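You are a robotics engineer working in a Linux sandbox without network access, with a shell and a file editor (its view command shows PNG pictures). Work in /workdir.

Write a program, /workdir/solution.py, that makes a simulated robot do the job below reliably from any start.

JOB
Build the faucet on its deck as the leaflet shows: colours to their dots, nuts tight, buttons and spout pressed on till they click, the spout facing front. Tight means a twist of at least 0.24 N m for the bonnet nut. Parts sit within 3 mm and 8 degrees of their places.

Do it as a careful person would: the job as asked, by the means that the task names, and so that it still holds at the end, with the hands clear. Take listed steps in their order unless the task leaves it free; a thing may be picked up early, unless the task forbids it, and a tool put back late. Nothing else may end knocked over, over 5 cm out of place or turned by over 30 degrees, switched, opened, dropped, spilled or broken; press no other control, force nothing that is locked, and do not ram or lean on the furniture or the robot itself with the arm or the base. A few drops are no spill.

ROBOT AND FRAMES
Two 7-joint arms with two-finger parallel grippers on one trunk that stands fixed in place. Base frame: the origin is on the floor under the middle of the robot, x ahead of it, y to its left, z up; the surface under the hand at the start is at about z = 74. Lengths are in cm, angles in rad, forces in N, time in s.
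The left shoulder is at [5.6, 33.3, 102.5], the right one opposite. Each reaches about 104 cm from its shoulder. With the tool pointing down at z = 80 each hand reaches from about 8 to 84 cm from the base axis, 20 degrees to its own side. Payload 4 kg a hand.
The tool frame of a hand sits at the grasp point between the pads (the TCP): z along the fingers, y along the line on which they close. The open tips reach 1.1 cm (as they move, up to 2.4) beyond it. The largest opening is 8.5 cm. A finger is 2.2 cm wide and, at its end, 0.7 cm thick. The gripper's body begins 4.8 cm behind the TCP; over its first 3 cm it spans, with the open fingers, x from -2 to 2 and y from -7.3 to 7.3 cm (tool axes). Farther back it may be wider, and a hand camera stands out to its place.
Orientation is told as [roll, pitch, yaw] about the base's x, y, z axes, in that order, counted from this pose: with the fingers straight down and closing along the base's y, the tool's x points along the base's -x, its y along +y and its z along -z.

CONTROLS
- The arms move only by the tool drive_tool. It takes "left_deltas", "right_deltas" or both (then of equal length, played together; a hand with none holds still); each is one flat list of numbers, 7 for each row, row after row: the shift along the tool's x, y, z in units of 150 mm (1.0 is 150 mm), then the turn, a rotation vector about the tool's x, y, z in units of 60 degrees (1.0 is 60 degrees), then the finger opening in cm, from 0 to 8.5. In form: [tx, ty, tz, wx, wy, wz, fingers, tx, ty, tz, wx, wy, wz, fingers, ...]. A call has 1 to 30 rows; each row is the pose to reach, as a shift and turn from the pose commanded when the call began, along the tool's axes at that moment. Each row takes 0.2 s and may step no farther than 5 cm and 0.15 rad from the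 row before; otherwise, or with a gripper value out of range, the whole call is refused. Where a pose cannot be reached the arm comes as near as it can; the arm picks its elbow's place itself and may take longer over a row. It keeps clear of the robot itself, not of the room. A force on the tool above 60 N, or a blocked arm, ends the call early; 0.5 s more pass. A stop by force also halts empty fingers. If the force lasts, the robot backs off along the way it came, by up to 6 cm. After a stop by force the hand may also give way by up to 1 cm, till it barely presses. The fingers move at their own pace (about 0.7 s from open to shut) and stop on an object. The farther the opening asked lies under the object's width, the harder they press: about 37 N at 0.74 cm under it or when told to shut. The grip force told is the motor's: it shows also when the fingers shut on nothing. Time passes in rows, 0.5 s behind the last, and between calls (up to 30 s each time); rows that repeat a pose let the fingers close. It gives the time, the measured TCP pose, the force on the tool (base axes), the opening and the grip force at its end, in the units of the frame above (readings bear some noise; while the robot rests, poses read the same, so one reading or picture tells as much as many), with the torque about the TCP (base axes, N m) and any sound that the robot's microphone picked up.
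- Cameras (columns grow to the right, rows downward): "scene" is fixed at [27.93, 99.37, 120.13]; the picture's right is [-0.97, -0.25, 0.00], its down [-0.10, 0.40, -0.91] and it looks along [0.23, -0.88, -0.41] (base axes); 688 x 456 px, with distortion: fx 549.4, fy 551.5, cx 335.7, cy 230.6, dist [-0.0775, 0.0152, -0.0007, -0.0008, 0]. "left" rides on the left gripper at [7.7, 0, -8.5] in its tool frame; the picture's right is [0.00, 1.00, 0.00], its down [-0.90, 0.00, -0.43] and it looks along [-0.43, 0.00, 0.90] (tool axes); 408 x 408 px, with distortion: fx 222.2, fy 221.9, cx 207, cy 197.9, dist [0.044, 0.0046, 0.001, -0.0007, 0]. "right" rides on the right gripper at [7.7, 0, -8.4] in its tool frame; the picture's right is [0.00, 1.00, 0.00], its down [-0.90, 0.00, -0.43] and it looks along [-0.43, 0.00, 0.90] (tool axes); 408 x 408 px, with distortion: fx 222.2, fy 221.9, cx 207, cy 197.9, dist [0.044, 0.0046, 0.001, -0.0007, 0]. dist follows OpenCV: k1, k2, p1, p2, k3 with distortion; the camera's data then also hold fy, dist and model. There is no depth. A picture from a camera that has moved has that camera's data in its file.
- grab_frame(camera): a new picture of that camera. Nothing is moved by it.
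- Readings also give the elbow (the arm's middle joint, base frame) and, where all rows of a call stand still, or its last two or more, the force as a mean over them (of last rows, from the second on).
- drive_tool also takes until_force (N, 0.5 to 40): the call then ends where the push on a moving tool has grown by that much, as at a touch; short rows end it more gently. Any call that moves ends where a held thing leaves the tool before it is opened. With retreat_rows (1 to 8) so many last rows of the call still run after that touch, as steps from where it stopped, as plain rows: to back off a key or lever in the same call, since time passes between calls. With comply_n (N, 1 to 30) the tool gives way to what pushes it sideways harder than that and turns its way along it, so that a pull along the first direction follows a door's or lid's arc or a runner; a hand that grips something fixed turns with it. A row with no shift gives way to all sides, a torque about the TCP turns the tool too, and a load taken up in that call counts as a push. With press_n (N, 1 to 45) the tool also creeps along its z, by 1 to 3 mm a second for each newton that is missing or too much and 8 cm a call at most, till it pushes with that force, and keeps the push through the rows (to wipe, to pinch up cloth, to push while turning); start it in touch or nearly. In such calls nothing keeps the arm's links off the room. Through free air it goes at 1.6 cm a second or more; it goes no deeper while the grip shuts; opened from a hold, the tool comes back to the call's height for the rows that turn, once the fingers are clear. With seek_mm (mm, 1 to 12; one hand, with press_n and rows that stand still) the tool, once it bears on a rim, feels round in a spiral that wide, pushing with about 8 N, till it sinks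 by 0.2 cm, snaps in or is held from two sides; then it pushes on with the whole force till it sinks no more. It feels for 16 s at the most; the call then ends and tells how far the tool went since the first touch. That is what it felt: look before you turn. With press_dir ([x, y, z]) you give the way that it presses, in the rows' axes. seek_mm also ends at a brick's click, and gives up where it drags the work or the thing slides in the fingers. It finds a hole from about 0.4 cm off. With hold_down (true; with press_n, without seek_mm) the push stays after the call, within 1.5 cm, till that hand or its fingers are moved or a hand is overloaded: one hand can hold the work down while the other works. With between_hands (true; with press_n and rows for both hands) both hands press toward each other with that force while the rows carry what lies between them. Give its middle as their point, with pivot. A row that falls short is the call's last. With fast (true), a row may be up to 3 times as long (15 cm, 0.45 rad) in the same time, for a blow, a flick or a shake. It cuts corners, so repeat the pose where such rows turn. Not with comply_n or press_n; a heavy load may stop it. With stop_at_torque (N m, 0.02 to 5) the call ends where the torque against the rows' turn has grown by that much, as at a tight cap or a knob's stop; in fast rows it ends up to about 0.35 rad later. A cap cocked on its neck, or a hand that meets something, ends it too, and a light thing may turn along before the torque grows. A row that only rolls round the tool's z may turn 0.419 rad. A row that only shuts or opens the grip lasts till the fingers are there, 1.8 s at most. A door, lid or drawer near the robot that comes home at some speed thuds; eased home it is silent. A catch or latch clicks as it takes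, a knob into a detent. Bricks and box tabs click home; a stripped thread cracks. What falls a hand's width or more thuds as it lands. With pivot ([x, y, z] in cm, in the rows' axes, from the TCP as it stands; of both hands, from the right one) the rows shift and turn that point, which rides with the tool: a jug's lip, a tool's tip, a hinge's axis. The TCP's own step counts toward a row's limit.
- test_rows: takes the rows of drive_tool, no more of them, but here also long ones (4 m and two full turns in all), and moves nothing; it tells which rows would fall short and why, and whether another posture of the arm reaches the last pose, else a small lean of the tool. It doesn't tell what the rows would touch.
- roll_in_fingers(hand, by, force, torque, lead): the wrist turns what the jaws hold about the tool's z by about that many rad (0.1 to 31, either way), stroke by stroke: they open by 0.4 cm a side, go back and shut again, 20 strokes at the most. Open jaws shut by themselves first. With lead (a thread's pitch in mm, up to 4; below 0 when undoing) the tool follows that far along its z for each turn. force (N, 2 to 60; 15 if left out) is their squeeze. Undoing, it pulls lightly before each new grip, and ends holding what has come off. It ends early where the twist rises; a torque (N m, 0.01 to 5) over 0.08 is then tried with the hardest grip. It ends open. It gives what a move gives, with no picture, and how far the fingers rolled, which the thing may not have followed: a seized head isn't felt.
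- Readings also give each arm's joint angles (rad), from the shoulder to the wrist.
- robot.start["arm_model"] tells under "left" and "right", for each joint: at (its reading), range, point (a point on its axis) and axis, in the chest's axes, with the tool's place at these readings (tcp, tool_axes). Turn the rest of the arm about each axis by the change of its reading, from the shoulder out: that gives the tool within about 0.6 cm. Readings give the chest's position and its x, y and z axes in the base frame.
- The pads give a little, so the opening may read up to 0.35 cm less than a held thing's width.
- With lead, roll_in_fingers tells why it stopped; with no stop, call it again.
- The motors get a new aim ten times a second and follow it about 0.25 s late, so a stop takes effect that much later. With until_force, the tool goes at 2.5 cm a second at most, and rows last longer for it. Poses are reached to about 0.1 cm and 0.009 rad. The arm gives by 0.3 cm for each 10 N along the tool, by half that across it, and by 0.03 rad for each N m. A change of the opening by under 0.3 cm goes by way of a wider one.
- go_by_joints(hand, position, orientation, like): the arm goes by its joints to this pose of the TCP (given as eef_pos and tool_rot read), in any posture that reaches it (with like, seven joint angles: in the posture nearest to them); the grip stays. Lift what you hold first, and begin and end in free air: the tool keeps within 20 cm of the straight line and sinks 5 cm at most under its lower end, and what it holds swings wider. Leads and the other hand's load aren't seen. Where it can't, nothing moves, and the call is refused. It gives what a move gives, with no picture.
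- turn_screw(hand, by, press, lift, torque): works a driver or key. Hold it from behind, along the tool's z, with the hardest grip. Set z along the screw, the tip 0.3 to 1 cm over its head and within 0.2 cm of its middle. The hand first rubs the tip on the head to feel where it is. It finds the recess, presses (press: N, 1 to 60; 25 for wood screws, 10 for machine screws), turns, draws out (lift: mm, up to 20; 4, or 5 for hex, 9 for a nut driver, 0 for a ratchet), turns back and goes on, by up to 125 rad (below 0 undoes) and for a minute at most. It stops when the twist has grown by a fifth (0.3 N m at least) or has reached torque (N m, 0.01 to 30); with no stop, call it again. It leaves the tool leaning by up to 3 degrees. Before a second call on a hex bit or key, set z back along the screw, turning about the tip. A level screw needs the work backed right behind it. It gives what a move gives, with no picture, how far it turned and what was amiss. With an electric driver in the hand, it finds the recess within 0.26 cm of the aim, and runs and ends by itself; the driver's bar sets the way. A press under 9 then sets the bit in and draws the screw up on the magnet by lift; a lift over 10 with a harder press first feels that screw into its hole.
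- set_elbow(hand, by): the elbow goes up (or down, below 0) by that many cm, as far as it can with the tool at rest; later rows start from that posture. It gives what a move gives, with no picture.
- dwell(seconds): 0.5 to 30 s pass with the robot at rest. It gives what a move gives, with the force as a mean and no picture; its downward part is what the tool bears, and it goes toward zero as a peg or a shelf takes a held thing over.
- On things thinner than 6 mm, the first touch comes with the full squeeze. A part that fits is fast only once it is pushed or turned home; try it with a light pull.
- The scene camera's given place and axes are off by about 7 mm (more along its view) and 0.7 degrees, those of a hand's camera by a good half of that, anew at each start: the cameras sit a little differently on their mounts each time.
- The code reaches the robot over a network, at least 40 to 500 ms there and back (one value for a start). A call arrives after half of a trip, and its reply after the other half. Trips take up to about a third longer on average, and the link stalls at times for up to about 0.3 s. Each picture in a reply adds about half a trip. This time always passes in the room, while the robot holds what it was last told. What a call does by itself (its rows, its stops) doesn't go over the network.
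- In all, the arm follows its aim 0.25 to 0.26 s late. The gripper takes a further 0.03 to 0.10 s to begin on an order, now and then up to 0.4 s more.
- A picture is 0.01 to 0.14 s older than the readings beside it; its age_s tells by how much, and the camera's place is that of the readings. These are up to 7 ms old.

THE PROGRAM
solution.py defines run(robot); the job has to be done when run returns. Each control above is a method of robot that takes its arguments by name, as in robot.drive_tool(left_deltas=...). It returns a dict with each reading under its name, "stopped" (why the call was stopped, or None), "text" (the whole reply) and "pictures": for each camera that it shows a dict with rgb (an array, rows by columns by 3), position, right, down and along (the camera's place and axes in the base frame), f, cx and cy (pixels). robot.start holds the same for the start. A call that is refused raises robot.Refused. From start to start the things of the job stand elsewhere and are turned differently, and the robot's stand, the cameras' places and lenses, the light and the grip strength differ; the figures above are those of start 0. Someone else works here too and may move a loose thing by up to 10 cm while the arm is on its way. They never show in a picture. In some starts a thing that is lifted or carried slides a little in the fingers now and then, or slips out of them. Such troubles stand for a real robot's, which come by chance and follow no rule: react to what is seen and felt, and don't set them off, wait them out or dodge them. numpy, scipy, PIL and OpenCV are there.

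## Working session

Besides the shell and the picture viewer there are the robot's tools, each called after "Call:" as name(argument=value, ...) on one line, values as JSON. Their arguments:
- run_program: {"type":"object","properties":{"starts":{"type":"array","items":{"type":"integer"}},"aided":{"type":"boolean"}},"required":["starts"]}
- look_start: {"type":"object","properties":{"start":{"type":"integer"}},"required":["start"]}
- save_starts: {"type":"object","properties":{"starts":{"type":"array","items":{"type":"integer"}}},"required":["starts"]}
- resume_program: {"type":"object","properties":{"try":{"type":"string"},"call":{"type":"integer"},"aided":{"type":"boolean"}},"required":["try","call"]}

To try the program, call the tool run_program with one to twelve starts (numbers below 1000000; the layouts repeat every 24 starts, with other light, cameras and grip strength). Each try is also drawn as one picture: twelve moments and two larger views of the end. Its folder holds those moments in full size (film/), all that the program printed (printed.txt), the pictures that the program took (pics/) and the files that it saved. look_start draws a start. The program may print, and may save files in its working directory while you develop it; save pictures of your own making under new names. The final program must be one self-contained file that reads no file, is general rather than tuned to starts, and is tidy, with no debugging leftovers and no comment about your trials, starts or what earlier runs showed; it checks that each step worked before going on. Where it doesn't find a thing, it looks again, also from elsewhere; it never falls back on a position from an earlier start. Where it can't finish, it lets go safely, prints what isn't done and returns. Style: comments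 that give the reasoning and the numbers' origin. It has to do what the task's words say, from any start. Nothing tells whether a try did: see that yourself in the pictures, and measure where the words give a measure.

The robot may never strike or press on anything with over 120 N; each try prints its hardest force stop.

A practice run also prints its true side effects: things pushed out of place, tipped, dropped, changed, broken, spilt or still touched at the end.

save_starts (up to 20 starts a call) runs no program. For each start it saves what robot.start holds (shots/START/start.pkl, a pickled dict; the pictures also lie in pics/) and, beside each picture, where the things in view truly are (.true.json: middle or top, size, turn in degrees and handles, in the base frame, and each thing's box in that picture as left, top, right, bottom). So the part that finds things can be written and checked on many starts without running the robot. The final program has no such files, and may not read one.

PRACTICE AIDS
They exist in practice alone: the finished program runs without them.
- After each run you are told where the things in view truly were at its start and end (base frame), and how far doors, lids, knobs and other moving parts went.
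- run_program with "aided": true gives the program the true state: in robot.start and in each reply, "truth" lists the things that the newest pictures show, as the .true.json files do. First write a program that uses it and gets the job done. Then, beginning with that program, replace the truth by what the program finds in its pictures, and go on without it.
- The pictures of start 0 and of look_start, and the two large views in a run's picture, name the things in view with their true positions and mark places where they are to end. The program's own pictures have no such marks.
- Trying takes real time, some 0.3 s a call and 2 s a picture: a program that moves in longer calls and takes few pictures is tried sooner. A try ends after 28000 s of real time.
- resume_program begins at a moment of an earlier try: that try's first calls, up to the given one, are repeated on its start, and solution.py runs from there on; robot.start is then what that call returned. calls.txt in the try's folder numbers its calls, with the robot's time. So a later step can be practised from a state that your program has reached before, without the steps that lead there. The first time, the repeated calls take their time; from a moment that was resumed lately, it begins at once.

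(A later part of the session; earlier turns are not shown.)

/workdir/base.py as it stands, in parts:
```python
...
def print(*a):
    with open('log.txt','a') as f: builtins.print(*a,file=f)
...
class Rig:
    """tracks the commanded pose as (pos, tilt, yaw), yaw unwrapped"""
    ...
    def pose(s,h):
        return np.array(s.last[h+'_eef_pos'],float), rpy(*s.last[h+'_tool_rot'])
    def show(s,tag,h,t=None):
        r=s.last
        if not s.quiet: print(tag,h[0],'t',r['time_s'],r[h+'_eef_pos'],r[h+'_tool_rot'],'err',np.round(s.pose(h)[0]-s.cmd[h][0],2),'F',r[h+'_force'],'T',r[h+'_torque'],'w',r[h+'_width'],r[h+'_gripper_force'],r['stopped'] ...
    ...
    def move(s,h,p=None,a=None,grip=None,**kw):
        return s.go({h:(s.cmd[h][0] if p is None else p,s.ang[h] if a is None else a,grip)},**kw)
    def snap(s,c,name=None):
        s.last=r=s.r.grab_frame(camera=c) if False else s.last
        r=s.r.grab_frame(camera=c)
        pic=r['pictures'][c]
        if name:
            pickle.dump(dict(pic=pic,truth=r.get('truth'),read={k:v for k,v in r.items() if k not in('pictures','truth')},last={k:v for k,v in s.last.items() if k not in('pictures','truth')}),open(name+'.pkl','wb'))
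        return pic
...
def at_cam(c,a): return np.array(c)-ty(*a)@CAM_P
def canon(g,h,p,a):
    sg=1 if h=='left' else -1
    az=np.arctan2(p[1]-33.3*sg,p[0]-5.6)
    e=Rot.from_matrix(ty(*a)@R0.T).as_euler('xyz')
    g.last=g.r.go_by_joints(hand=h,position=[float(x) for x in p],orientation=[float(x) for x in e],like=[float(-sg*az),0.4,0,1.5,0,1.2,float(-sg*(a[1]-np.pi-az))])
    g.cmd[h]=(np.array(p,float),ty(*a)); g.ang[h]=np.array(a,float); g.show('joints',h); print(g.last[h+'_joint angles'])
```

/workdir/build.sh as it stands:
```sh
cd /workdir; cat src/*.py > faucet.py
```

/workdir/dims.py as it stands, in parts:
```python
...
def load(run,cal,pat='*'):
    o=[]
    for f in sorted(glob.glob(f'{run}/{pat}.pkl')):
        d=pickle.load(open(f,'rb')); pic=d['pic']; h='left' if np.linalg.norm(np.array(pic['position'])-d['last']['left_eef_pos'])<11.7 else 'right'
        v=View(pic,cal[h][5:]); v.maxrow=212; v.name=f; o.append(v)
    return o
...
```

```bash
cd /workdir && cat src/d_find.py
```

```text
# --------------------------------------------------------------------------------- finding

class Plan:
    """A grid over a stretch of the bench, onto which the pictures are laid, level by level."""
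    CELL = 0.2

    def __init__(self, views, low, high):
        self.views, self.low = views, np.array(low[:2], float)
        self.x, self.y = np.meshgrid(*(np.arange(low[k], high[k], self.CELL) for k in (0, 1)), indexing="ij")
        self.levels = {}

    def level(self, z):
        """For each view: the window of the grid that it covers, its pixels and their weights."""
        z = round(z, 1)
        if z not in self.levels:
            self.levels[z] = []
            for view in self.views:
                # Sights flatter than 48 degrees from upright show more of a part's flank than of its top.
                reach = 1.1 * (view.eye[2] - z)
                low, high = (np.clip((view.eye[:2] + r - self.low) / self.CELL, 0, self.x.shape).astype(int)
                             for r in (-reach, reach))
                window = np.s_[low[0]:high[0], low[1]:high[1]]
                x, y = self.x[window], self.y[window]
                if x.size:
                    uv = view.pixels(np.dstack([x, y, np.full_like(x, z)])).astype(np.float32)
                    weight = ramp(np.hypot(x - view.eye[0], y - view.eye[1]), reach, 0.4 * reach)
                    weight *= cv2.remap(view.tints["free"], uv, None, cv2.INTER_LINEAR)
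                    self.levels[z].append((view, window, uv, weight))
        return self.levels[z]

    def tint(self, name, z):
        """The weighted sum of a tint over the views, and the sum of the weights."""
        total, weights = np.zeros((2, *self.x.shape), np.float32)
        for view, window, uv, weight in self.level(z):
            total[window] += weight * cv2.remap(view.tints[name], uv, None, cv2.INTER_LINEAR)
            weights[window] += weight
        return total, weights

    def ring(self, name, z, inner, outer, lobes=0):
        """Mean of a tint on a ring round each cell; with lobes, that harmonic of it (complex)."""
        n = int(np.ceil(outer / self.CELL))
        x, y = np.mgrid[-n:n + 1, -n:n + 1] * self.CELL
        ring = ((np.hypot(x, y) >= inner - 0.01) & (np.hypot(x, y) <= outer + 0.01)).astype(np.float32)
        ring /= ring.sum()
        total, weights = self.tint(name, z)
        weights = cv2.filter2D(weights, -1, ring)
        if lobes:
            wave = ring * np.exp(1j * lobes * np.arctan2(y, x))
            total = cv2.filter2D(total, -1, wave.real) + 1j * cv2.filter2D(total, -1, wave.imag)
        else:
            total = cv2.filter2D(total, -1, ring)
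        return total / np.maximum(weights, 1e-3), weights > 0.05

    def likeness(self, zones, colour, floor):
        """How well each cell matches the zones (0 to 1), and a cross's yaw there."""
        shares, yaw = [], np.zeros_like(self.x)
        for name, z, inner, outer in zones:
            if name == "cross":
                wave, known = self.ring("grey", floor + z, inner, outer, lobes=4)
                share, yaw = np.minimum(np.abs(wave) / 0.17, 1), np.angle(wave) / 4
            else:
                tint = name.lstrip("-").replace("own", colour or "")
                share, known = self.ring(tint, floor + z, inner, outer)
                share = 1 - share if name[0] == "-" else share
            shares.append(np.clip(share, 0, 1) * known)
        return np.prod(shares, 0) ** (2 / len(shares)), yaw

    def peaks(self, zones, colour, floor, allowed, count, least):
        """The best matching places: (likeness, position, yaw)."""
        score, yaw = self.likeness(zones, colour, floor)
        score = score * allowed
        found = []
        while len(found) < count and score.max() > least:
            k = np.unravel_index(np.argmax(score), score.shape)
            found.append((float(score[k]), np.array([self.x[k], self.y[k], floor]), float(yaw[k])))
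            score[np.hypot(self.x - self.x[k], self.y - self.y[k]) < 2.5] = 0
        return found


def facing(views, pos, count=3):
    """The views that look most steeply down on a place."""
    usable = [v for v in views if v.shows(np.array([pos]), 0.3)[0]]
    return sorted(usable, key=lambda v: apart(v.eye, pos) / (v.eye[2] - pos[2]))[:count]


def measure(views, thing, span):
    """Fit a standing part to the pictures.  Returns the fitted part and the strength of its edges."""
    freedoms = on_table(span)
    if thing.kind in (HANDLE, SPOUT):
        freedoms.append(spin(UP, 0.15))
    if thing.kind is SPOUT:
        freedoms.append(spin(thing.axes[:, 1], 0.05))   # it leans on its peg
    pos, axes, quality = fit(views, thing.kind.shape, thing.pos, thing.axes, freedoms)
    return Thing(thing.kind, thing.colour, pos, axes), quality


def candidates(plan, kind, colour, floor, allowed, count):
    """Parts of one kind in the plan, as (score, part); colours and edges must both agree."""
    found = []
    for likeness, pos, yaw in plan.peaks(kind.zones, colour, floor, allowed, count, 0.15):
        views = facing(plan.views, pos + kind.height * UP)
        thing, quality = measure(views, Thing(kind, colour, pos, turn(yaw * UP)), 0.6)
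        found.append((likeness * quality, thing))
    return found


def find_dot(views, colour, near=None):
    """A coloured dot on the deck's grey top: (likeness, position), or None."""
    low, high = BENCH if near is None else (near[:2] - 4, near[:2] + 4)
    zones = [("own", 0, 0, 0.5), ("grey", 0, 1.0, 1.25)]
    found = [peak[:2] for view in views for peak in Plan([view], low, high).peaks(zones, colour, DECK_TOP, 1, 1, 0.4)]
    return max(found, key=lambda peak: peak[0], default=None)


@dataclass
class Deck:
    pos: np.ndarray   # the foot of the middle post
    yaw: float        # of its x, which points to the back
    sides: dict       # for each dot's colour, +1 on the left or -1 on the right

    def at(self, x, y, z):
        return np.r_[(self.pos + turn(self.yaw * UP) @ [x, y, 0])[:2], z]

    def valve(self, colour, z):
        return self.at(0, self.sides[colour] * VALVE_Y, z)


def find_deck(views):
    """The deck from its two dots, which lie 20.4 apart along its front."""
    red, blue = (find_dot(views, colour) for colour in ("red", "blue"))
    if red is None or blue is None or abs(apart(red[1], blue[1]) - 2 * VALVE_Y) > 2.5:
        return None
    side = 1 if red[1][1] > blue[1][1] else -1
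    left = side * (red[1] - blue[1])
    yaw = np.arctan2(-left[0], left[1])
    return Deck((red[1] + blue[1]) / 2 - DOT_X * heading(yaw), yaw, {"red": side, "blue": -side})


DOT, VALVE_RIM, HOLE = flat(0.7), flat(1.03, 1.35), flat(1.41)


def calibrate(views, deck):
    """Solve for both cameras' mount errors and the deck's place, from the deck's known marks.

    First the dots alone, found by colour however far off; then, twice, all marks by their edges.
    Returns the median misfit in pixels.
    """
    cameras = list({id(v.camera): v.camera for v in views}.values())
    dots = [(DOT, (DOT_X, side * VALVE_Y, DECK_TOP), 1.0, colour) for colour, side in deck.sides.items()]
    rims = [(VALVE_RIM, (0, side * VALVE_Y, VALVE_TOP), 0.5, None) for side in (1, -1)]
    for marks in [dots] + 2 * [dots + rims + [(HOLE, (0, HOLE_Y, DECK_TOP), 0.7, None)]]:
        sightings = []
        for view, (shape, place, weight, colour) in itertools.product(views, marks):
            pos = deck.at(*place)
            if marks is dots:
                dot = find_dot([view], colour, pos)
                if dot is None:
                    continue
                pos = dot[1]
            rim = pos + (shape[0].rings[-1][0] + 0.2) * np.array([heading(k * PI / 4) for k in range(8)])
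            if view.shows(rim, 0.3).all() and apart(view.eye, pos) < 1.1 * (view.eye[2] - pos[2]):
                pos, _, quality = fit([view], shape, pos, np.eye(3), on_table(0.4))
                if quality > 0.35:
                    sightings.append((view, place, view.pixels(pos), weight))
        if min(sum(s[0].camera is camera for s in sightings) for camera in cameras) < 4:
            return np.inf

        def misfit(x):
            deck.pos[:2], deck.yaw = x[:2], x[2]
            for k, camera in enumerate(cameras):
                camera.error = x[3 + 6 * k:9 + 6 * k].copy()
            for view in views:
                view.refresh()
            # The mounts are told to be off by some 0.4 cm and 0.007 rad; a mark reads to 0.15 px.
            prior = [camera.error * 0.15 / np.repeat([0.4, 0.007], 3) for camera in cameras]
            return np.concatenate([w * (v.pixels(deck.at(*place)) - uv) for v, place, uv, w in sightings] + prior)

        guess = np.concatenate([deck.pos[:2], [deck.yaw]] + [camera.error for camera in cameras])
        best = least_squares(misfit, guess, loss="soft_l1", f_scale=0.2, x_scale="jac")
        left_over = np.median(np.abs(misfit(best.x)))
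    return left_over


def find_leaflet(views, deck):
    """Middle of the leaflet's lower edge and its yaw: paper just within its outline, mat just outside."""
    across = np.linspace(1 - LEAFLET_HALF, LEAFLET_HALF - 1, 14)
    ends = [(side, z) for side in (-1, 1) for z in (0.5, 1, 1.5, 2, 3, 4, 5)]
    inner = np.array([(0.5 * LEAFLET_LEAN, y, 0.5) for y in across]
                     + [(z * LEAFLET_LEAN, side * (LEAFLET_HALF - 0.5), z) for side, z in ends])
    outer = np.array([(-0.9, y, 0) for y in across] + [(z - 0.5, side * (LEAFLET_HALF + 1.0), 0) for side, z in ends])
    best, spans = np.r_[deck.at(22, 2.5, 0)[:2], 0], np.array([12, 14, 0.24])   # it stands behind the gaskets
    for per_side in (12, 4):
        grid = best + spans * np.array(list(itertools.product(np.linspace(-1, 1, 2 * per_side + 1), repeat=3)))
        cos, sin = np.cos(grid[:, 2:]), np.sin(grid[:, 2:])
        score = 1
        for tint, q in (("paper", inner), ("mat", outer)):
            points = np.dstack([grid[:, :1] + cos * q[:, 0] - sin * q[:, 1], grid[:, 1:2] + sin * q[:, 0] + cos * q[:, 1],
                                TABLE + q[:, 2] + 0 * cos])
            total, seen = np.sum([view.sample(tint, points) for view in facing_region(views, best[:2], 42)], 0)
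            score = score * (total / np.maximum(seen, 0.5)).mean(1)
        good = score >= score.max() - 0.01
        best, spans = grid[good].mean(0) if per_side == 4 else grid[np.argmax(score)], spans * 1.5 / per_side
    return np.r_[best[:2], TABLE], best[2], float(score.max())


def facing_region(views, pos, radius):
    return [view for view in views if apart(view.eye, pos) < radius] or views


def find_blocks(plan):
    """The wooden racks and holders as rectangles: (middle, yaw, half sizes)."""
    total, weights = plan.tint("wood", TABLE + 1.3)
    wood = (total > 0.4 * weights + 0.01).astype(np.uint8)
    wood = cv2.morphologyEx(wood, cv2.MORPH_OPEN, np.ones((4, 4), np.uint8))
    blocks = []
    for outline in cv2.findContours(wood, cv2.RETR_EXTERNAL, cv2.CHAIN_APPROX_SIMPLE)[0]:
        (x, y), sizes, degrees = cv2.minAreaRect(np.ascontiguousarray(outline[:, 0, ::-1]))
        if cv2.contourArea(outline) * plan.CELL ** 2 > 8:
            blocks.append((np.r_[plan.low + plan.CELL * np.array([x, y]), TABLE], np.radians(degrees),
                           plan.CELL * (np.array(sizes) + 1) / 2))
    return blocks


def find_spout(views, near, span):
    """The standing spout near a place: grey along its bend and not beside it.  Returns (score, part)."""
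    line = spout_line(np.linspace(0, PI, 11))
    offsets = np.arange(-span, span + 0.1, 0.6)
    grid = np.array(list(itertools.product(offsets + near[0], offsets + near[1], np.arange(0, 2 * PI, PI / 24))))
    cos, sin = np.cos(grid[:, 2:]), np.sin(grid[:, 2:])
    views = facing(views, np.r_[near[:2], TABLE + 10], 4)
    if not views:
        return 0.0, None

    def share(tint, q):
        points = np.dstack([grid[:, :1] + cos * q[:, 0] - sin * q[:, 1], grid[:, 1:2] + sin * q[:, 0] + cos * q[:, 1],
                            HOLDER_TOP + q[:, 2] + 0 * cos])
        total, seen = np.sum([view.sample(tint, points) for view in views], 0)
        return (total / np.maximum(seen, 0.5)).mean(1)

    holder = np.array([(x, y, 0) for x in (-2, 0, 2.5, 5, 7) for y in (-2, 2)], float)
    score = (share("grey", line) * (1 - share("grey", np.vstack([line[3:8] + 1.8 * EY, line[3:8] - 1.8 * EY])))
             * (0.3 + share("warm", holder)))
    x, y, yaw = grid[np.argmax(score)]
    spout, quality = measure(views, Thing(SPOUT, None, np.array([x, y, HOLDER_TOP]), turn(yaw * UP)), 0.6)
    return float(score.max() * quality), spout
```

```bash
cd /workdir && cat base.py t_find.py mont.py; cat solution.py
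```

```text
import numpy as np, cv2, pickle, os, time
from scipy.spatial.transform import Rotation as Rot
import builtins
def print(*a):
    with open('log.txt','a') as f: builtins.print(*a,file=f)
R0=np.diag([-1.,1.,-1.])
def rpy(r,p,y): return Rot.from_euler('xyz',[r,p,y]).as_matrix()@R0
def ty(tilt,yaw): return rpy(0,tilt,yaw)
class Rig:
    """tracks the commanded pose as (pos, tilt, yaw), yaw unwrapped"""
    def __init__(s,robot):
        s.r=robot; s.last=robot.start; s.grip={'left':8.5,'right':8.5}; s.quiet=False
        s.cmd={h:s.pose(h) for h in s.grip}; s.ang={h:np.zeros(2) for h in s.grip}
    def pose(s,h):
        return np.array(s.last[h+'_eef_pos'],float), rpy(*s.last[h+'_tool_rot'])
    def show(s,tag,h,t=None):
        r=s.last
        if not s.quiet: print(tag,h[0],'t',r['time_s'],r[h+'_eef_pos'],r[h+'_tool_rot'],'err',np.round(s.pose(h)[0]-s.cmd[h][0],2),'F',r[h+'_force'],'T',r[h+'_torque'],'w',r[h+'_width'],r[h+'_gripper_force'],r['stopped'],[ (k,v) for k,v in r.items() if k.startswith(('sound','heard')) or 'reach' in k])
    def go(s,goals,hold=2,step=4.5,**kw):
        n=1
        for h,(p,a,g) in goals.items():
            n=max(n,np.linalg.norm(np.array(p)-s.cmd[h][0])/step,np.abs(np.array(a)-s.ang[h]).sum()/0.14)
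        n=int(np.ceil(n)); fr=[k/n for k in range(1,n+1)]+[1]*hold
        st={h:(s.cmd[h][0].copy(),s.ang[h].copy()) for h in goals}
        for i in range(0,len(fr),30):
            args={}
            for h,(p,a,g) in goals.items():
                if g is not None: s.grip[h]=g
                p0,Q=s.cmd[h]; rows=[]
                for f in fr[i:i+30]:
                    P=st[h][0]+f*(np.array(p)-st[h][0]); A=st[h][1]+f*(np.array(a)-st[h][1]); R=ty(*A)
                    rows+=list(Q.T@(P-p0)/15)+list(Rot.from_matrix(Q.T@R).as_rotvec()/(np.pi/3))+[s.grip[h]]
                args[h+'_deltas']=[float(x) for x in rows]; s.cmd[h]=(P,R); s.ang[h]=A
            s.last=r=s.r.drive_tool(**args,**kw)
            if r['stopped'] or kw or any('reach' in k for k in r):
                for h in goals: s.show('drive',h); s.cmd[h]=s.pose(h)
                return r
        for h in goals: s.show('drive',h)
        return r
    def move(s,h,p=None,a=None,grip=None,**kw):
        return s.go({h:(s.cmd[h][0] if p is None else p,s.ang[h] if a is None else a,grip)},**kw)
    def snap(s,c,name=None):
        s.last=r=s.r.grab_frame(camera=c) if False else s.last
        r=s.r.grab_frame(camera=c)
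        pic=r['pictures'][c]
        if name:
            pickle.dump(dict(pic=pic,truth=r.get('truth'),read={k:v for k,v in r.items() if k not in('pictures','truth')},last={k:v for k,v in s.last.items() if k not in('pictures','truth')}),open(name+'.pkl','wb'))
        return pic
CAM_P=np.array([7.7,0,-8.5]); CAM_R=np.array([[0,1,0],[-.9026,0,-.4305],[-.4305,0,.9026]]).T
def cam_pose(look_at,dist,R):
    a=R@CAM_R[:,2]
    return np.array(look_at)-dist*a-R@CAM_P
def at_cam(c,a): return np.array(c)-ty(*a)@CAM_P
def canon(g,h,p,a):
    sg=1 if h=='left' else -1
    az=np.arctan2(p[1]-33.3*sg,p[0]-5.6)
    e=Rot.from_matrix(ty(*a)@R0.T).as_euler('xyz')
    g.last=g.r.go_by_joints(hand=h,position=[float(x) for x in p],orientation=[float(x) for x in e],like=[float(-sg*az),0.4,0,1.5,0,1.2,float(-sg*(a[1]-np.pi-az))])
    g.cmd[h]=(np.array(p,float),ty(*a)); g.ang[h]=np.array(a,float); g.show('joints',h); print(g.last[h+'_joint angles'])
from faucet import *
import pickle,glob,time,sys,json
np.set_printoptions(suppress=True,precision=3,linewidth=200)
def tool(read,h): return np.array(read[h+'_eef_pos']), Rotation.from_euler('xyz',read[h+'_tool_rot']).as_matrix()@np.diag([-1.,1,-1])
NAMES={'base gasket':(GASKET,None),'red cartridge':(CARTRIDGE,'red'),'blue cartridge':(CARTRIDGE,'blue'),'bonnet nut':(NUT,None),'valve cover':(COVER,None),'cross handle':(HANDLE,None),'red index button':(BUTTON,'red'),'blue index button':(BUTTON,'blue'),'swivel bush':(BUSH,None),'spout flange':(FLANGE,None),'sprayer collar':(COLLAR,None),'side sprayer':(SPRAYER,None)}
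if __name__=='__main__':
  for s in (0,19):
    run=f'runs/008_start{s}'; S=pickle.load(open(f'shots/{s}/start.pkl','rb'))
    cams={h:Camera(S['pictures'][h],*tool(S,h)) for h in('left','right')}
    L=lambda pat:[View(pickle.load(open(f,'rb'))['pic'],cams[h],0) for h in cams for f in sorted(glob.glob(f'{run}/{pat}_{h}.pkl'))]
    sv,cv=L('sv*'),L('cal*')
    truth=[t for c in('scene','left','right') for t in json.load(open(f'shots/{s}/pics/000_{c}.true.json'))['things']]
    t=time.time(); deck=find_deck(sv); print(deck,time.time()-t)
    print(calibrate(sv+cv,deck),deck,[c.error for c in cams.values()],time.time()-t)
    print(find_leaflet(sv,deck),time.time()-t)
    plan=Plan(sv,*BENCH); B=find_blocks(plan); print(B,time.time()-t)
    for b in B:
        sc,sp=find_spout(sv,b[0],4.2); print('spout',round(sc,2),sp and (sp.pos,sp.yaw,sp.axes[:,2]))
    print(time.time()-t)
    for kind,col,n in KIT:
        print(kind.name,col,end=': ')
        for sc,th in candidates(plan,kind,col,RACK_TOP if kind is GASKET else TABLE,1,n+2):
            d=[th.pos[:2]-tt['centre'][:2] for tt in truth if NAMES.get(tt['name'])==(kind,col) and apart(th.pos,tt['centre'])<2]
            print('%.2f'%sc,('err',np.round(d[0],2)) if d else np.round(th.pos[:2],1),end='; ')
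        print()
    print(time.time()-t)
import cv2,numpy as np,pickle,sys
def mont(ims,cols,out,sc=1):
    ims=[cv2.resize(i,None,fx=sc,fy=sc,interpolation=cv2.INTER_CUBIC) for i in ims]
    H=max(i.shape[0] for i in ims);W=max(i.shape[1] for i in ims)
    ims=[cv2.copyMakeBorder(i,0,H-i.shape[0],0,W-i.shape[1],0) for i in ims]
    while len(ims)%cols: ims.append(np.zeros_like(ims[0]))
    cv2.imwrite(out,np.vstack([np.hstack(ims[i:i+cols]) for i in range(0,len(ims),cols)]))
def ld(run,n): return pickle.load(open(f'{run}/{n}.pkl','rb'))
import sys,os
sys.path.insert(0,'/workdir')
from base import *
PI=np.pi
def ext(w): return 2.4-(5.69-np.sqrt(32.66-(w/2-.55)**2))
def run(robot):
    g=Rig(robot)
    canon(g,'left',[45,36,102],(0,PI)); canon(g,'right',[45,-36,102],(0,PI))
    for w in (8.5,5.2,2.5,0):
        g.move('left',[42,40,77.2],grip=w,hold=4)
        g.move('left',[42,40,74.5],step=0.3,until_force=3); print('TOUCH',w,ext(w))
        g.move('left',g.cmd['left'][0]+[0,0,2])
    g.move('left',[45,36,98])
    def show(h,o,sg,name,xy,w,tip,zc,yaw=PI,op=None):
        op=op or min(8.5,w+2.2); z=tip+ext(w)
        g.move(h,[*xy,96],(0,yaw),grip=op)
        g.move(h,[*xy,z+7]); g.move(h,[*xy,z],step=2); g.snap(h,name+'_open')
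        g.move(h,grip=max(0,w-0.8),hold=3); print('GRIP',name); g.snap(h,name+'_shut')
        g.move(h,[*xy,98],step=3)
        hy=PI+sg*PI/2
        g.move(h,[48,sg*8,100+z-zc],(0,hy)); g.snap(h,name+'_held'); g.snap(o,name+'_side')
        g.move(h,[48,sg*10,102],(-0.9,hy)); g.snap(o,name+'_under')
        g.move(h,[48,sg*10,100],(0,hy))
        g.move(h,[*xy,96],(0,yaw)); g.move(h,[*xy,z+2]); g.move(h,[*xy,z+0.05],step=1); g.move(h,grip=op,hold=2); g.move(h,[*xy,96])
    A=(-1.126,PI/2); g.move('right',[48,-25,104],(0,PI/2)); g.move('right',cam_pose([48,8,100],16.5,ty(*A)),A)
    for a in [('cart',(38.5,15.4),0.8,79.0,77.5),('cover',(53.8,53.8),4.6,76.5,76.3),('nut',(66.5,35.6),3.6,74.4,74.8),('btn',(56.9,41.8),1.9,74.3,74.7),('gask',(65.1,13.9),5.2,75.2,75.6)]:
        show('left','right',1,*a)
    g.move('left',[48,30,104],(0,1.5*PI)); g.move('right',[48,-25,104],(0,PI/2))
    A=(-1.126,1.5*PI); g.move('left',cam_pose([48,-8,100],16.5,ty(*A)),A)
    for a in [('spr',(37.4,-10.2),3.5,82,79.5),('collar',(42.1,-24.9),4.2,75.8,75.5),('flange',(61.9,-25.5),5.2,74.15,74.7),('bush',(68.9,-15.9),2.8,74.6,75),('handle',(70.5,-25),3.5,74.5,75,0.75*PI)]:
        show('right','left',-1,*a)
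    g.move('left',[48,30,104],(0,1.5*PI))
    # deck and spout from low down
    g.move('right',[45,-30,104],(0,PI/2))
    A=(-0.7,1.5*PI); g.move('left',cam_pose([55,12.5,80],17,ty(*A)),A); g.snap('left','deck_side')
    g.move('left',[48,30,104],(0,1.5*PI))
    g.move('left',[48,10,106],(0,1.5*PI))
    A=(-0.9,1.5*PI); g.move('left',cam_pose([57,-42,85],30,ty(*A)),A); g.snap('left','spout_side0')
    g.move('left',[48,30,104],(0,1.5*PI))
    g.move('right',[45,-58,106],(0,PI/2))
    A=(-0.9,PI/2); g.move('right',cam_pose([57,-42.5,84],21,ty(*A)),A); g.snap('right','spout_side1')
    g.move('right',[57,-55,106],(0,PI/2))
    A=(0,PI); g.move('right',at_cam([57,-42.5,110],A),A); g.snap('right','spout_top')
```

View /workdir/start0/pics/000_scene.png

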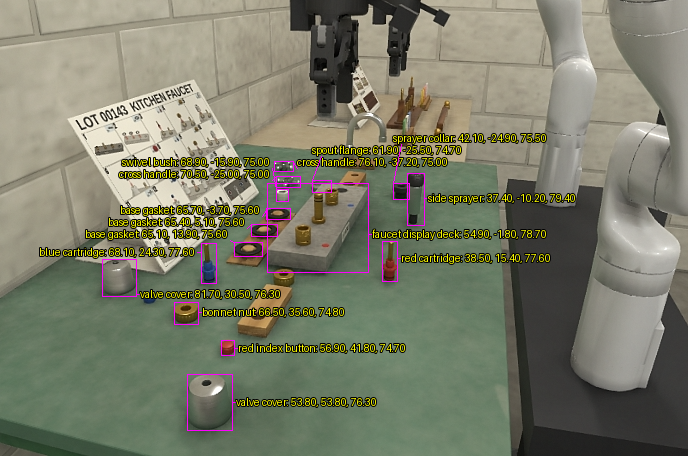

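```bash
cd /workdir && ls runs runs/008_start0 runs/009_start0 v | head -150; python3 -c "
import json
d=json.load(open('shots/0/pics/000_scene.true.json'));print(d.keys());print(d['things'][:3])"
```

```text
runs:
003_start2
004_start0
005_start0
006_start0
006_start14
006_start19
006_start4
007_start0
007_start14
007_start19
007_start4
008_start0
008_start19
009_start0

runs/008_start0:
cal.pk
cal0_left.pkl
cal0_right.pkl
cal1_left.pkl
cal1_right.pkl
cal2_left.pkl
cal2_right.pkl
cal3_left.pkl
cal3_right.pkl
cal4_left.pkl
cal4_right.pkl
cal5_left.pkl
cal5_right.pkl
calls.txt
film
film.png
log.txt
pics
printed.txt
solution.py
sv0_left.pkl
sv0_right.pkl
sv1_left.pkl
sv1_right.pkl
sv2_left.pkl
sv2_right.pkl
sv3_right.pkl
sv4_right.pkl
sv5_left.pkl
sv5_right.pkl

runs/009_start0:
btn_held.pkl
btn_open.pkl
btn_shut.pkl
btn_side.pkl
btn_under.pkl
bush_held.pkl
bush_open.pkl
bush_shut.pkl
bush_side.pkl
bush_under.pkl
calls.txt
cart_held.pkl
cart_open.pkl
cart_shut.pkl
cart_side.pkl
cart_under.pkl
collar_held.pkl
collar_open.pkl
collar_shut.pkl
collar_side.pkl
collar_under.pkl
cover_held.pkl
cover_open.pkl
cover_shut.pkl
cover_side.pkl
cover_under.pkl
deck_side.pkl
film
film.png
flange_held.pkl
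flange_open.pkl
flange_shut.pkl
flange_side.pkl
flange_under.pkl
gask_held.pkl
gask_open.pkl
gask_shut.pkl
gask_side.pkl
gask_under.pkl
handle_held.pkl
handle_open.pkl
handle_shut.pkl
handle_side.pkl
handle_under.pkl
log.txt
nut_held.pkl
nut_open.pkl
nut_shut.pkl
nut_side.pkl
nut_under.pkl
pics
printed.txt
solution.py
spout_side0.pkl
spout_side1.pkl
spout_top.pkl
spr_held.pkl
spr_open.pkl
spr_shut.pkl
spr_side.pkl
spr_under.pkl

v:
a.png
b.png
c.png
g0.png
g1.png
g2.png
g3.png
l0.png
l1.png
l2.png
dict_keys(['time_s', 'things'])
[{'name': 'faucet display deck', 'centre': [54.9, -1.8, 78.7], 'size': [37.0, 11.0, 9.4], 'yaw': -90.0, 'tilt': 0, 'foot_top_z': [74.0, 83.4], 'box': [267, 183, 368, 272]}, {'name': 'base gasket', 'centre': [65.1, 13.9, 75.6], 'size': [5.2, 5.2, 0.4], 'yaw': -88.0, 'tilt': 0, 'foot_top_z': [75.4, 75.8], 'box': [234, 242, 262, 256]}, {'name': 'base gasket', 'centre': [65.4, 5.1, 75.6], 'size': [5.2, 5.2, 0.4], 'yaw': -88.0, 'tilt': 0, 'foot_top_z': [75.4, 75.8], 'box': [251, 224, 277, 236]}]
```

```bash
cd /workdir && sh build.sh && python3 t_find.py 2>&1 | cut -c1-260; python3 -c "
import json
seen=set()
for c in ('scene','left','right'):
  for t in json.load(open(f'shots/0/pics/000_{c}.true.json'))['things']:
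    k=(t['name'],tuple(t['centre']))
    if k not in seen: seen.add(k); print(t['name'],t['centre'],t['size'],t['yaw'])"; grep -E "GRIP|TOUCH" -B1 runs/009_start0/log.txt | cut -c1-220 | head -30
```

```text
Deck(pos=array([55.199,  1.719, 77.5  ]), yaw=np.float64(-0.019228399099706864), sides={'red': 1, 'blue': -1}) 0.6826736927032471
0.08522046205868605 Deck(pos=array([54.929,  2.269, 77.5  ]), yaw=np.float64(-0.0022444985358130985), sides={'red': 1, 'blue': -1}) [array([ 0.247, -0.113,  0.789, -0.002, -0.014,  0.002]), array([-0.243,  0.134, -0.051, -0.002, -0.007, -0.   ])] 2.12796616554
(array([75.934,  3.991, 74.   ]), np.float64(-0.023750000000000007), 0.8522428870201111) 2.3642842769622803
[(array([66.095, -6.546, 74.   ]), np.float64(0.09065988742783067), array([2.898, 1.286])), (array([65.9,  1.1, 74. ]), np.float64(1.5707963267948966), array([2.8, 2.8])), (array([65.6,  9.7, 74. ]), np.float64(1.5707963267948966), array([2.8, 2.9])), (array([
spout 0.1 (array([65.263, -5.001, 75.1  ]), np.float64(1.8132258491836042), array([-0.008,  0.051,  0.999]))
spout 0.08 (array([63.808,  2.762, 75.1  ]), np.float64(-1.2349788016368055), array([ 0.002, -0.004,  1.   ]))
spout 0.08 (array([65.669,  7.182, 75.1  ]), np.float64(1.4946604133265609), array([-0.002, -0.022,  1.   ]))
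spout 0.03 (array([ 57.38 , -43.478,  75.1  ]), np.float64(-0.8932104138055116), array([-0.001,  0.003,  1.   ]))
spout 0.01 (array([54.116, 32.728, 75.1  ]), np.float64(2.2557700531452625), array([ 0.023, -0.029,  0.999]))
spout 0.12 (array([ 55.503, -28.162,  75.1  ]), np.float64(1.7380366960913065), array([-0.003,  0.034,  0.999]))
spout 0.04 (array([ 56.525, -44.794,  75.1  ]), np.float64(-2.520478058646908), array([-0.002, -0.001,  1.   ]))
spout 0.03 (array([ 43.816, -74.177,  75.1  ]), np.float64(0.47382564391501514), array([-0.045, -0.019,  0.999]))
4.401153326034546
gasket None: 0.54 ('err', array([0.04, 0.04])); 0.55 ('err', array([-0.07,  0.08])); 0.54 ('err', array([0.07, 0.13])); 0.09 [62.5 16.9]; 0.07 [62.4  2.7]; 
cartridge red: 0.55 ('err', array([0.02, 0.12])); 
cartridge blue: 0.41 ('err', array([0.04, 0.08])); 
bonnet nut None: 0.77 ('err', array([-0.05,  0.06])); 0.69 [55.7 21.4]; 0.18 [ 47.8 -71.5]; 0.12 [66.1 -5.4]; 
valve cover None: 0.42 ('err', array([-0.  ,  0.03])); 0.40 ('err', array([ 0.03, -0.03])); 0.14 [ 51.5 -18.4]; 0.00 [ 58.8 -17.8]; 
cross handle None: 0.46 ('err', array([0.06, 0.13])); 0.43 ('err', array([0.05, 0.11])); 0.10 [ 29.7 -57.9]; 0.10 [83.1 30.5]; 
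index button red: 0.58 ('err', array([0.  , 0.12])); 0.28 [38.3 15.8]; 0.14 [50.3 11.8]; 
index button blue: 0.56 [74.6 33. ]; 0.24 [68.  24.1]; 0.17 [50.2 -8. ]; 
swivel bush None: 0.71 ('err', array([-0.05,  0.1 ])); 0.26 [53.6 55.3]; 0.25 [ 62.1 -25.6]; 
spout flange None: 0.54 ('err', array([-0.03,  0.09])); 0.08 [ 78.  -35.9]; 0.09 [ 69.3 -26.5]; 
sprayer collar None: 0.54 ('err', array([0.03, 0.13])); 0.03 [38.2 15.5]; 0.03 ('err', array([0.56, 1.79])); 
side sprayer None: 0.51 ('err', array([0.02, 0.11])); 0.07 [29.1 58.8]; 0.06 [ 32.9 -76.1]; 
6.936115026473999
Deck(pos=array([59.37,  7.7 , 77.5 ]), yaw=np.float64(-0.11942892601833635), sides={'red': 1, 'blue': -1}) 0.6570725440979004
0.07358316246598873 Deck(pos=array([59.339,  7.897, 77.5  ]), yaw=np.float64(-0.05429236137586358), sides={'red': 1, 'blue': -1}) [array([ 0.044,  0.479,  0.031, -0.008, -0.003, -0.003]), array([ 0.197, -0.324, -0.631, -0.   ,  0.001, -0.001])] 2.0084981918334
(array([81.724,  6.137, 74.   ]), np.float64(0.03437499999999996), 0.8438565731048584) 2.2601194381713867
[(array([72.971, 13.937, 74.   ]), np.float64(1.4601391871829597), array([2.75 , 2.971])), (array([71.819,  5.111, 74.   ]), np.float64(1.4410937238053125), array([2.557, 3.002])), (array([ 67.958, -41.24 ,  74.   ]), np.float64(0.36397895329206437), array([5.
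spout 0.1 (array([71.787, 10.474, 75.1  ]), np.float64(1.5188884899191852), array([0.001, 0.006, 1.   ]))
spout 0.07 (array([72.614,  6.598, 75.1  ]), np.float64(-1.824508724579864), array([0.014, 0.048, 0.999]))
spout 0.23 (array([ 69.43, -40.83,  75.1 ]), np.float64(-2.7996032961961363), array([0.026, 0.01 , 1.   ]))
spout 0.02 (array([63.787, 33.616, 75.1  ]), np.float64(-1.0430387143147326), array([ 0.019, -0.029,  0.999]))
spout 0.05 (array([ 59.927, -20.338,  75.1  ]), np.float64(0.12780353316159904), array([-0.064, -0.014,  0.998]))
spout 0.2 (array([ 53.949, -73.771,  75.1  ]), np.float64(1.641711309747325), array([-0.003, -0.014,  1.   ]))
3.9306905269622803
gasket None: 0.66 ('err', array([ 0.11, -0.02])); 0.64 ('err', array([ 0.09, -0.11])); 0.63 ('err', array([ 0.1 , -0.04])); 0.02 [57.2 70. ]; 0.11 [ 61.9 -12.9]; 
cartridge red: 0.58 ('err', array([-0.01, -0.02])); 
cartridge blue: 0.45 ('err', array([-0.  , -0.04])); 
bonnet nut None: 0.71 ('err', array([ 0.07, -0.02])); 0.66 [67.7 31.5]; 0.16 [ 53.4 -66.8]; 0.25 [60.3 33.3]; 
valve cover None: 0.40 ('err', array([0.17, 0.04])); 0.46 ('err', array([-0.02, -0.08])); 0.25 [63.4 20.7]; 0.09 [ 63.6 -34.8]; 
cross handle None: 0.46 ('err', array([ 0.06, -0.06])); 0.45 ('err', array([0.02, 0.06])); 0.08 [ 63.  -10.4]; 0.11 [67.9 52.2]; 
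index button red: 0.62 ('err', array([0.05, 0.07])); 0.37 [69.5 60.5]; 0.10 [56.5 18.1]; 
index button blue: 0.59 [81.6 42.3]; 0.33 [75.1 39.3]; 0.15 [54.6 -1.7]; 
swivel bush None: 0.66 ('err', array([ 0.16, -0.02])); 0.27 [67.3 53.9]; 0.12 [81.5 25.6]; 
spout flange None: 0.58 ('err', array([ 0.05, -0.05])); 0.11 [ 67.5 -24.3]; 0.10 [ 41.2 -10.5]; 
sprayer collar None: 0.60 ('err', array([ 0.22, -0.06])); 0.05 [70.  60.3]; 0.03 ('err', array([-1.09,  0.89])); 
side sprayer None: 0.50 ('err', array([ 0.24, -0.01])); 0.14 [ 36.2 -56.6]; 0.05 [ 30.5 -15.6]; 
6.329803705215454
faucet display deck [54.9, -1.8, 78.7] [37.0, 11.0, 9.4] -90.0
base gasket [65.1, 13.9, 75.6] [5.2, 5.2, 0.4] -88.0
base gasket [65.4, 5.1, 75.6] [5.2, 5.2, 0.4] -88.0
base gasket [65.7, -3.7, 75.6] [5.2, 5.2, 0.4] -88.0
red cartridge [38.5, 15.4, 77.6] [2.6, 2.6, 7.1] 116.0
valve cover [53.8, 53.8, 76.3] [5.2, 5.2, 4.7] -70.0
cross handle [70.5, -25.0, 75.0] [6.0, 6.0, 2.0] -90.0
blue cartridge [68.1, 24.3, 77.6] [2.6, 2.6, 7.1] -55.0
valve cover [81.7, 30.5, 76.3] [5.2, 5.2, 4.7] -52.0
cross handle [76.1, -37.2, 75.0] [6.0, 6.0, 2.0] -16.0
spout flange [61.9, -25.5, 74.7] [5.2, 5.2, 1.4] -95.0
swivel bush [68.9, -15.9, 75.0] [2.8, 2.8, 2.0] 102.0
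sprayer collar [42.1, -24.9, 75.5] [4.2, 4.2, 3.0] -77.0
side sprayer [37.4, -10.2, 79.4] [3.5, 3.5, 10.8] -65.0
bonnet nut [66.5, 35.6, 74.8] [3.6, 3.6, 1.6] 73.0
red index button [56.9, 41.8, 74.7] [1.9, 1.9, 1.4] 90.0
drive l t 21.6 [41.98, 40.02, 75.09] [-0.002, -0.004, -3.139] err [-0.02  0.02  0.59] F [-1.1, -0.3, 0.5] T [-0.03, -0.02, 0.01] w 8.5 0.3 stopped in row 10 (left hand): the force on the tool changed by as much as was as
TOUCH 8.5 1.0654563480765122
--
drive l t 26.8 [42.01, 40.01, 76.07] [0.003, 0.007, -3.14] err [0.01 0.01 1.57] F [-0.2, -0.3, 0.8] T [0.05, 0.01, 0.02] w 5.25 0.0 stopped in row 6 (left hand): the force on the tool changed by as much as was asked; the
TOUCH 5.2 2.0445571512544496
--
drive l t 31.8 [41.93, 39.96, 76.4] [-0.002, -0.004, 3.134] err [-0.07 -0.04  1.9 ] F [0.4, 0.1, 0.4] T [0.0, 0.0, 0.03] w 2.54 0.1 stopped in row 5 (left hand): the force on the tool changed by as much as was asked; the
TOUCH 2.5 2.381860364994892
--
drive l t 36.6 [42.05, 40.03, 76.4] [-0.003, 0.003, -3.14] err [0.05 0.03 1.9 ] F [0.4, -0.3, 0.1] T [0.01, 0.0, 0.01] w 0.01 26.6 stopped in row 4 (left hand): the force on the tool changed by as much as was asked; the 
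TOUCH 0 2.3983653187888687
--
drive l t 55.0 [38.5, 15.41, 81.44] [0.007, -0.002, -3.14] err [0.   0.01 0.02] F [0.6, 0.6, -0.2] T [0.01, -0.02, -0.03] w 0.83 37.3 None []
GRIP cart
--
drive l t 88.0 [53.8, 53.83, 78.68] [0.005, -0.002, -3.138] err [0.   0.03 0.03] F [-0.5, 0.6, -0.3] T [-0.05, 0.0, 0.0] w 4.51 28.4 None []
GRIP cover
--
drive l t 120.7 [66.56, 35.62, 76.73] [0.005, 0.0, -3.138] err [0.06 0.02 0.04] F [-1.0, -0.6, 1.1] T [-0.03, 0.0, 0.02] w 3.5 28.6 None []
GRIP nut
--
drive l t 152.9 [56.83, 41.92, 76.75] [0.003, -0.002, -3.14] err [-0.07  0.12  0.04] F [-0.2, 0.6, -0.5] T [0.0, 0.01, 0.03] w 1.89 36.9 None []
GRIP btn
--
drive l t 185.9 [65.06, 13.91, 77.29] [0.004, -0.002, -3.136] err [-0.04  0.01  0.05] F [-0.2, -0.4, 0.4] T [-0.03, -0.03, -0.01] w 5.2 35.9 None []
GRIP gask
--
drive r t 229.5 [37.25, -10.13, 84.4] [-0.002, -0.003, -3.14] err [-0.15  0.07  0.1 ] F [0.3, 0.4, 0.1] T [-0.01, 0.03, 0.04] w 3.45 28.7 None []
GRIP spr
--
```

```bash
cd /workdir && cat > solution.py <<'E'
import sys,os
sys.path.insert(0,'/workdir')
from base import *
PI=np.pi
def ext(w): return np.sqrt(5.715**2-(w/2-.55)**2)-3.28
def run(robot):
    g=Rig(robot); S=int(os.getcwd().split('start')[-1])
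    canon(g,'left',[45,36,102],(0,PI)); canon(g,'right',[45,-36,102],(0,PI))
    def settle(h,p):
        p=np.array(p,float)
        for i in range(3):
            e=p-g.pose(h)[0]
            if np.abs(e[:2]).max()<0.04: break
            g.move(h,g.cmd[h][0]+e*[1,1,0])
    def text(tag): print(tag,'TEXT',g.last['text'][:700].replace('\n',' | '))
    def pick(h,name,xy,w,tip,yaw=PI):
        op=min(8.5,w+2.2); z=tip+ext(w)
        g.move(h,[*xy,98],(0,yaw),grip=op)
        g.move(h,[*xy,z+7]); 
        if name:
            tr=[t for t in robot.grab_frame(camera=h)['truth'] if t['name']==name] if 1 else []
            if tr:
                t=min(tr,key=lambda t:np.hypot(*(np.array(t['centre'][:2])-xy))); print('TRUTH',t['name'],t['centre'],t['yaw'])
                if np.hypot(*(np.array(t['centre'][:2])-xy))>0.3: xy=t['centre'][:2]; g.move(h,[*xy,z+7])
        g.move(h,[*xy,z],step=2); settle(h,[*xy,z])
        g.move(h,grip=max(0,w-0.8),hold=3); print('GRIP',name)
        g.move(h,[*xy,100],step=3); return z
    def insert(h,tag,xy,zrim,zseat,off,yaw=PI,f=5):
        # off: TCP height over the part's foot
        g.move(h,[*xy,100],(0,yaw)); g.move(h,[*xy,zrim+off+0.7]); settle(h,[*xy,0]); g.snap(h,tag+'_above')
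        p=g.cmd[h][0].copy(); p[2]=zseat+off-0.5
        g.move(h,p,step=0.4,until_force=f); print('INSERT',tag,'foot at',round(g.pose(h)[0][2]-off,2),'expected',zseat); text(tag)
        if g.pose(h)[0][2]-off>zseat+0.5:
            g.move(h,hold=1,press_n=10,seek_mm=4); print('SEEK',tag,'foot at',round(g.pose(h)[0][2]-off,2)); text(tag)
    def leave(h,tag,w):
        g.move(h,grip=min(8.5,w+1.5),hold=3); p=g.cmd[h][0].copy(); p[2]+=7; g.move(h,p,step=2); g.snap(h,tag+'_after')
        print('AFTER',[(t['name'],t['centre'],t['yaw'],t['tilt']) for t in robot.grab_frame(camera=h)['truth'] if np.hypot(*(np.array(t['centre'][:2])-p[:2]))<3])
        p[2]=100; g.move(h,p)
    RED,MID,HOLE=(54.9,12.4),(54.9,2.2),(54.9,-16.6)
    if S==0:
        h='left'
        z=pick(h,'base gasket',(65.1,13.9),5.2,75.2); insert(h,'gasket',RED,80.4,77.5,z-75.4); leave(h,'gasket',5.2)
        z=pick(h,'red cartridge',(38.5,15.4),0.8,78.6); insert(h,'cart',RED,80.4,78.3,z-74); leave(h,'cart',0.8)
        z=pick(h,'bonnet nut',(66.5,35.6),3.55,74.3); insert(h,'nut',RED,85.4,79.6,z-74)
        for k in range(4):
            g.last=robot.roll_in_fingers(hand=h,by=12,lead=2,torque=0.3); g.cmd[h]=g.pose(h); g.show('roll',h); print('foot',g.pose(h)[0][2]-(z-74)); text('roll'); print({k:v for k,v in g.last.items() if not k.startswith(('left','right','chest','text','truth'))})
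            if g.last['stopped'] or 'twist' in g.last['text']: break
        g.ang[h]=np.array([0,g.last[h+'_tool_rot'][2]%(2*PI)]); g.grip[h]=g.last[h+'_width']
        leave(h,'nut',3.55)
        z=pick(h,'valve cover',(53.8,53.8),4.55,76.0); insert(h,'cover',RED,85.4,77.9,z-74); leave(h,'cover',4.55)
        g.move(h,[45,42,102]); h='right'
        z=pick(h,'cross handle',(70.5,-25),3.3,74.4,0.75*PI); insert(h,'handle',RED,85.4,82.6,z-74,1.25*PI); leave(h,'handle',3.3)
        g.move(h,[45,-36,102],(0,PI)); h='left'
        z=pick(h,'red index button',(56.9,41.8),1.88,74.25); insert(h,'btn',RED,85.4,84.6,z-74,f=3)
        for f in (10,20,35):
            g.move(h,g.cmd[h][0]-[0,0,1.6],step=0.15,until_force=f); print('PRESS',f,'foot',g.pose(h)[0][2]-(z-74)); text('press')
        leave(h,'btn',1.88)
    else:
        h='right'
        z=pick(h,'base gasket',(65.4,5.1),5.2,75.2); insert(h,'gasket',MID,83.4,77.5,z-75.4); leave(h,'gasket',5.2)
        z=pick(h,'swivel bush',(68.9,-15.9),2.75,74.4); insert(h,'bush',MID,83.4,77.9,z-74); leave(h,'bush',2.75)
        z=pick(h,'spout flange',(61.9,-25.5),5.18,74.17); insert(h,'flange',MID,83.4,77.9,z-74); leave(h,'flange',5.18)
        for k,(c,A) in enumerate([([50,-44,108],(0,PI)),([56,-44,108],(0.445,PI)),([56,-36,108],(0.445,PI)),([56,-54,108],(0.445,PI))]):
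            g.move(h,at_cam(c,A),A); g.snap(h,f'spout{k}')
        g.move(h,[59.6,-46.1,100],(0,PI),grip=4)
        g.move(h,[59.55,-46.1,85.1],step=2); g.snap(h,'spout_open'); g.move(h,grip=1.0,hold=3); print('GRIP spout'); g.snap(h,'spout_shut')
        g.move(h,[59.55,-46.1,90],step=0.7); g.move(h,[59.55,-46.1,100]); g.snap(h,'spout_held')
        g.move(h,[54.9,2.2,100]); off=85.1-75.1
        insert(h,'spout',MID,83.4,79.9,off,PI-0.09)
        for f in (10,20,35):
            g.move(h,g.cmd[h][0]-[0,0,1.6],step=0.15,until_force=f); print('PRESS',f,'foot',g.pose(h)[0][2]-off); text('press')
        leave(h,'spout',1.8)
        z=pick(h,'sprayer collar',(42.1,-24.9),4.15,75.95); insert(h,'collar',HOLE,77.5,75.7,z-74); leave(h,'collar',4.15)
        z=pick(h,'side sprayer',(37.4,-10.2),3.45,82.2); insert(h,'sprayer',HOLE,78.7,76.5,z-74); leave(h,'sprayer',3.45)
E
```

```text
(no output)
```

Call:
run_program(starts=[0,24], aided=true)

```text
start 0: the program ran to its end; ended at 317 s after 125 calls; force stops 0; side effects: none; picture: runs/010_start0/film.png
truly, at the start (base frame, cm): faucet display deck middle [54.9, -1.8, 78.7], turned -90.0 degrees; base gasket middle [65.1, 13.9, 75.6], turned -88.0 degrees; base gasket middle [65.4, 5.1, 75.6], turned -88.0 degrees; base gasket middle [65.7, -3.7, 75.6], turned -88.0 degrees; red cartridge middle [38.5, 15.4, 77.6], turned 116.0 degrees; valve cover middle [53.8, 53.8, 76.3], turned -70.0 degrees; cross handle middle [70.5, -25.0, 75.0], turned -90.0 degrees; blue cartridge middle [68.1, 24.3, 77.6], turned -55.0 degrees; valve cover middle [81.7, 30.5, 76.3], turned -52.0 degrees; cross handle middle [76.1, -37.2, 75.0], turned -16.0 degrees; spout flange middle [61.9, -25.5, 74.7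], turned -95.0 degrees; swivel bush middle [68.9, -15.9, 75.0], turned 102.0 degrees; sprayer collar middle [42.1, -24.9, 75.5], turned -77.0 degrees; side sprayer middle [37.4, -10.2, 79.4], turned -65.0 degrees; bonnet nut middle [66.5, 35.6, 74.8], turned 73.0 degrees; red index button middle [56.9, 41.8, 74.7], turned 90.0 degrees
truly, at the end (base frame, cm): faucet display deck middle [54.9, -1.8, 78.7], turned -90.0 degrees; base gasket middle [55.0, 12.4, 77.6], turned -88.0 degrees; base gasket middle [65.4, 5.1, 75.6], turned -88.0 degrees; base gasket middle [65.7, -3.7, 75.6], turned -88.0 degrees; red cartridge middle [54.9, 12.4, 81.8], turned 116.0 degrees; valve cover middle [54.9, 12.3, 80.1], turned -73.0 degrees; cross handle middle [76.4, -18.7, 75.0], turned -22.0 degrees; blue cartridge middle [68.1, 24.3, 77.6], turned -55.0 degrees; valve cover middle [81.7, 30.5, 76.3], turned -52.0 degrees; cross handle middle [76.1, -37.2, 75.0], turned -16.0 degrees; spout flange middle [61.9, -25.5, 74.7], turned -95.0 degrees; swivel bush middle [68.9, -15.9, 75.0], turned 102.0 degrees; sprayer collar middle [42.1, -24.9, 75.5], turned -77.0 degrees; side sprayer middle [37.4, -10.2, 79.4], turned -65.0 degrees; red index button middle [54.9, 12.4, 85.2], turned 106.0 degrees; bonnet nut middle [55.7, 21.3, 74.8], turned -90.0 degrees

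start 24: the program ran to its end; ended at 223 s after 133 calls; force stops 0; side effects: none; picture: runs/010_start24/film.png
truly, at the start (base frame, cm): faucet display deck middle [54.9, -1.8, 78.7], turned -90.0 degrees; base gasket middle [65.1, 13.9, 75.6], turned -88.0 degrees; base gasket middle [65.4, 5.1, 75.6], turned -88.0 degrees; base gasket middle [65.7, -3.7, 75.6], turned -88.0 degrees; red cartridge middle [38.5, 15.4, 77.6], turned 116.0 degrees; valve cover middle [53.8, 53.8, 76.3], turned -70.0 degrees; cross handle middle [70.5, -25.0, 75.0], turned -90.0 degrees; blue cartridge middle [68.1, 24.3, 77.6], turned -55.0 degrees; valve cover middle [81.7, 30.5, 76.3], turned -52.0 degrees; spout flange middle [61.9, -25.5, 74.7], turned -95.0 degrees; swivel bush middle [68.9, -15.9, 75.0], turned 102.0 degrees; sprayer collar middle [42.1, -24.9, 75.5], turned -77.0 degrees; side sprayer middle [37.4, -10.2, 79.4], turned -65.0 degrees; bonnet nut middle [66.5, 35.6, 74.8], turned 73.0 degrees; red index button middle [56.9, 41.8, 74.7], turned 90.0 degrees; bonnet nut middle [55.7, 21.3, 74.8], turned -90.0 degrees
truly, at the end (base frame, cm): faucet display deck middle [54.9, -1.8, 78.7], turned -90.0 degrees; base gasket middle [65.1, 13.9, 75.6], turned -88.0 degrees; base gasket middle [55.0, 2.2, 77.6], turned -88.0 degrees; base gasket middle [65.7, -3.7, 75.6], turned -88.0 degrees; red cartridge middle [38.5, 15.4, 77.6], turned 116.0 degrees; valve cover middle [53.8, 53.8, 76.3], turned -70.0 degrees; cross handle middle [70.5, -25.0, 75.0], turned -90.0 degrees; blue cartridge middle [68.1, 24.3, 77.6], turned -55.0 degrees; valve cover middle [81.7, 30.5, 76.3], turned -52.0 degrees; cross handle middle [76.1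, -37.2, 75.0], turned -16.0 degrees; spout flange middle [55.0, 2.2, 78.5], turned -95.0 degrees; swivel bush middle [55.0, 2.2, 79.2], turned 102.0 degrees; sprayer collar middle [55.0, -16.5, 77.1], turned -75.0 degrees; side sprayer middle [55.0, -16.5, 81.6], turned -65.0 degrees; bonnet nut middle [66.5, 35.6, 74.8], turned 73.0 degrees; red index button middle [56.9, 41.8, 74.7], turned 90.0 degrees
```

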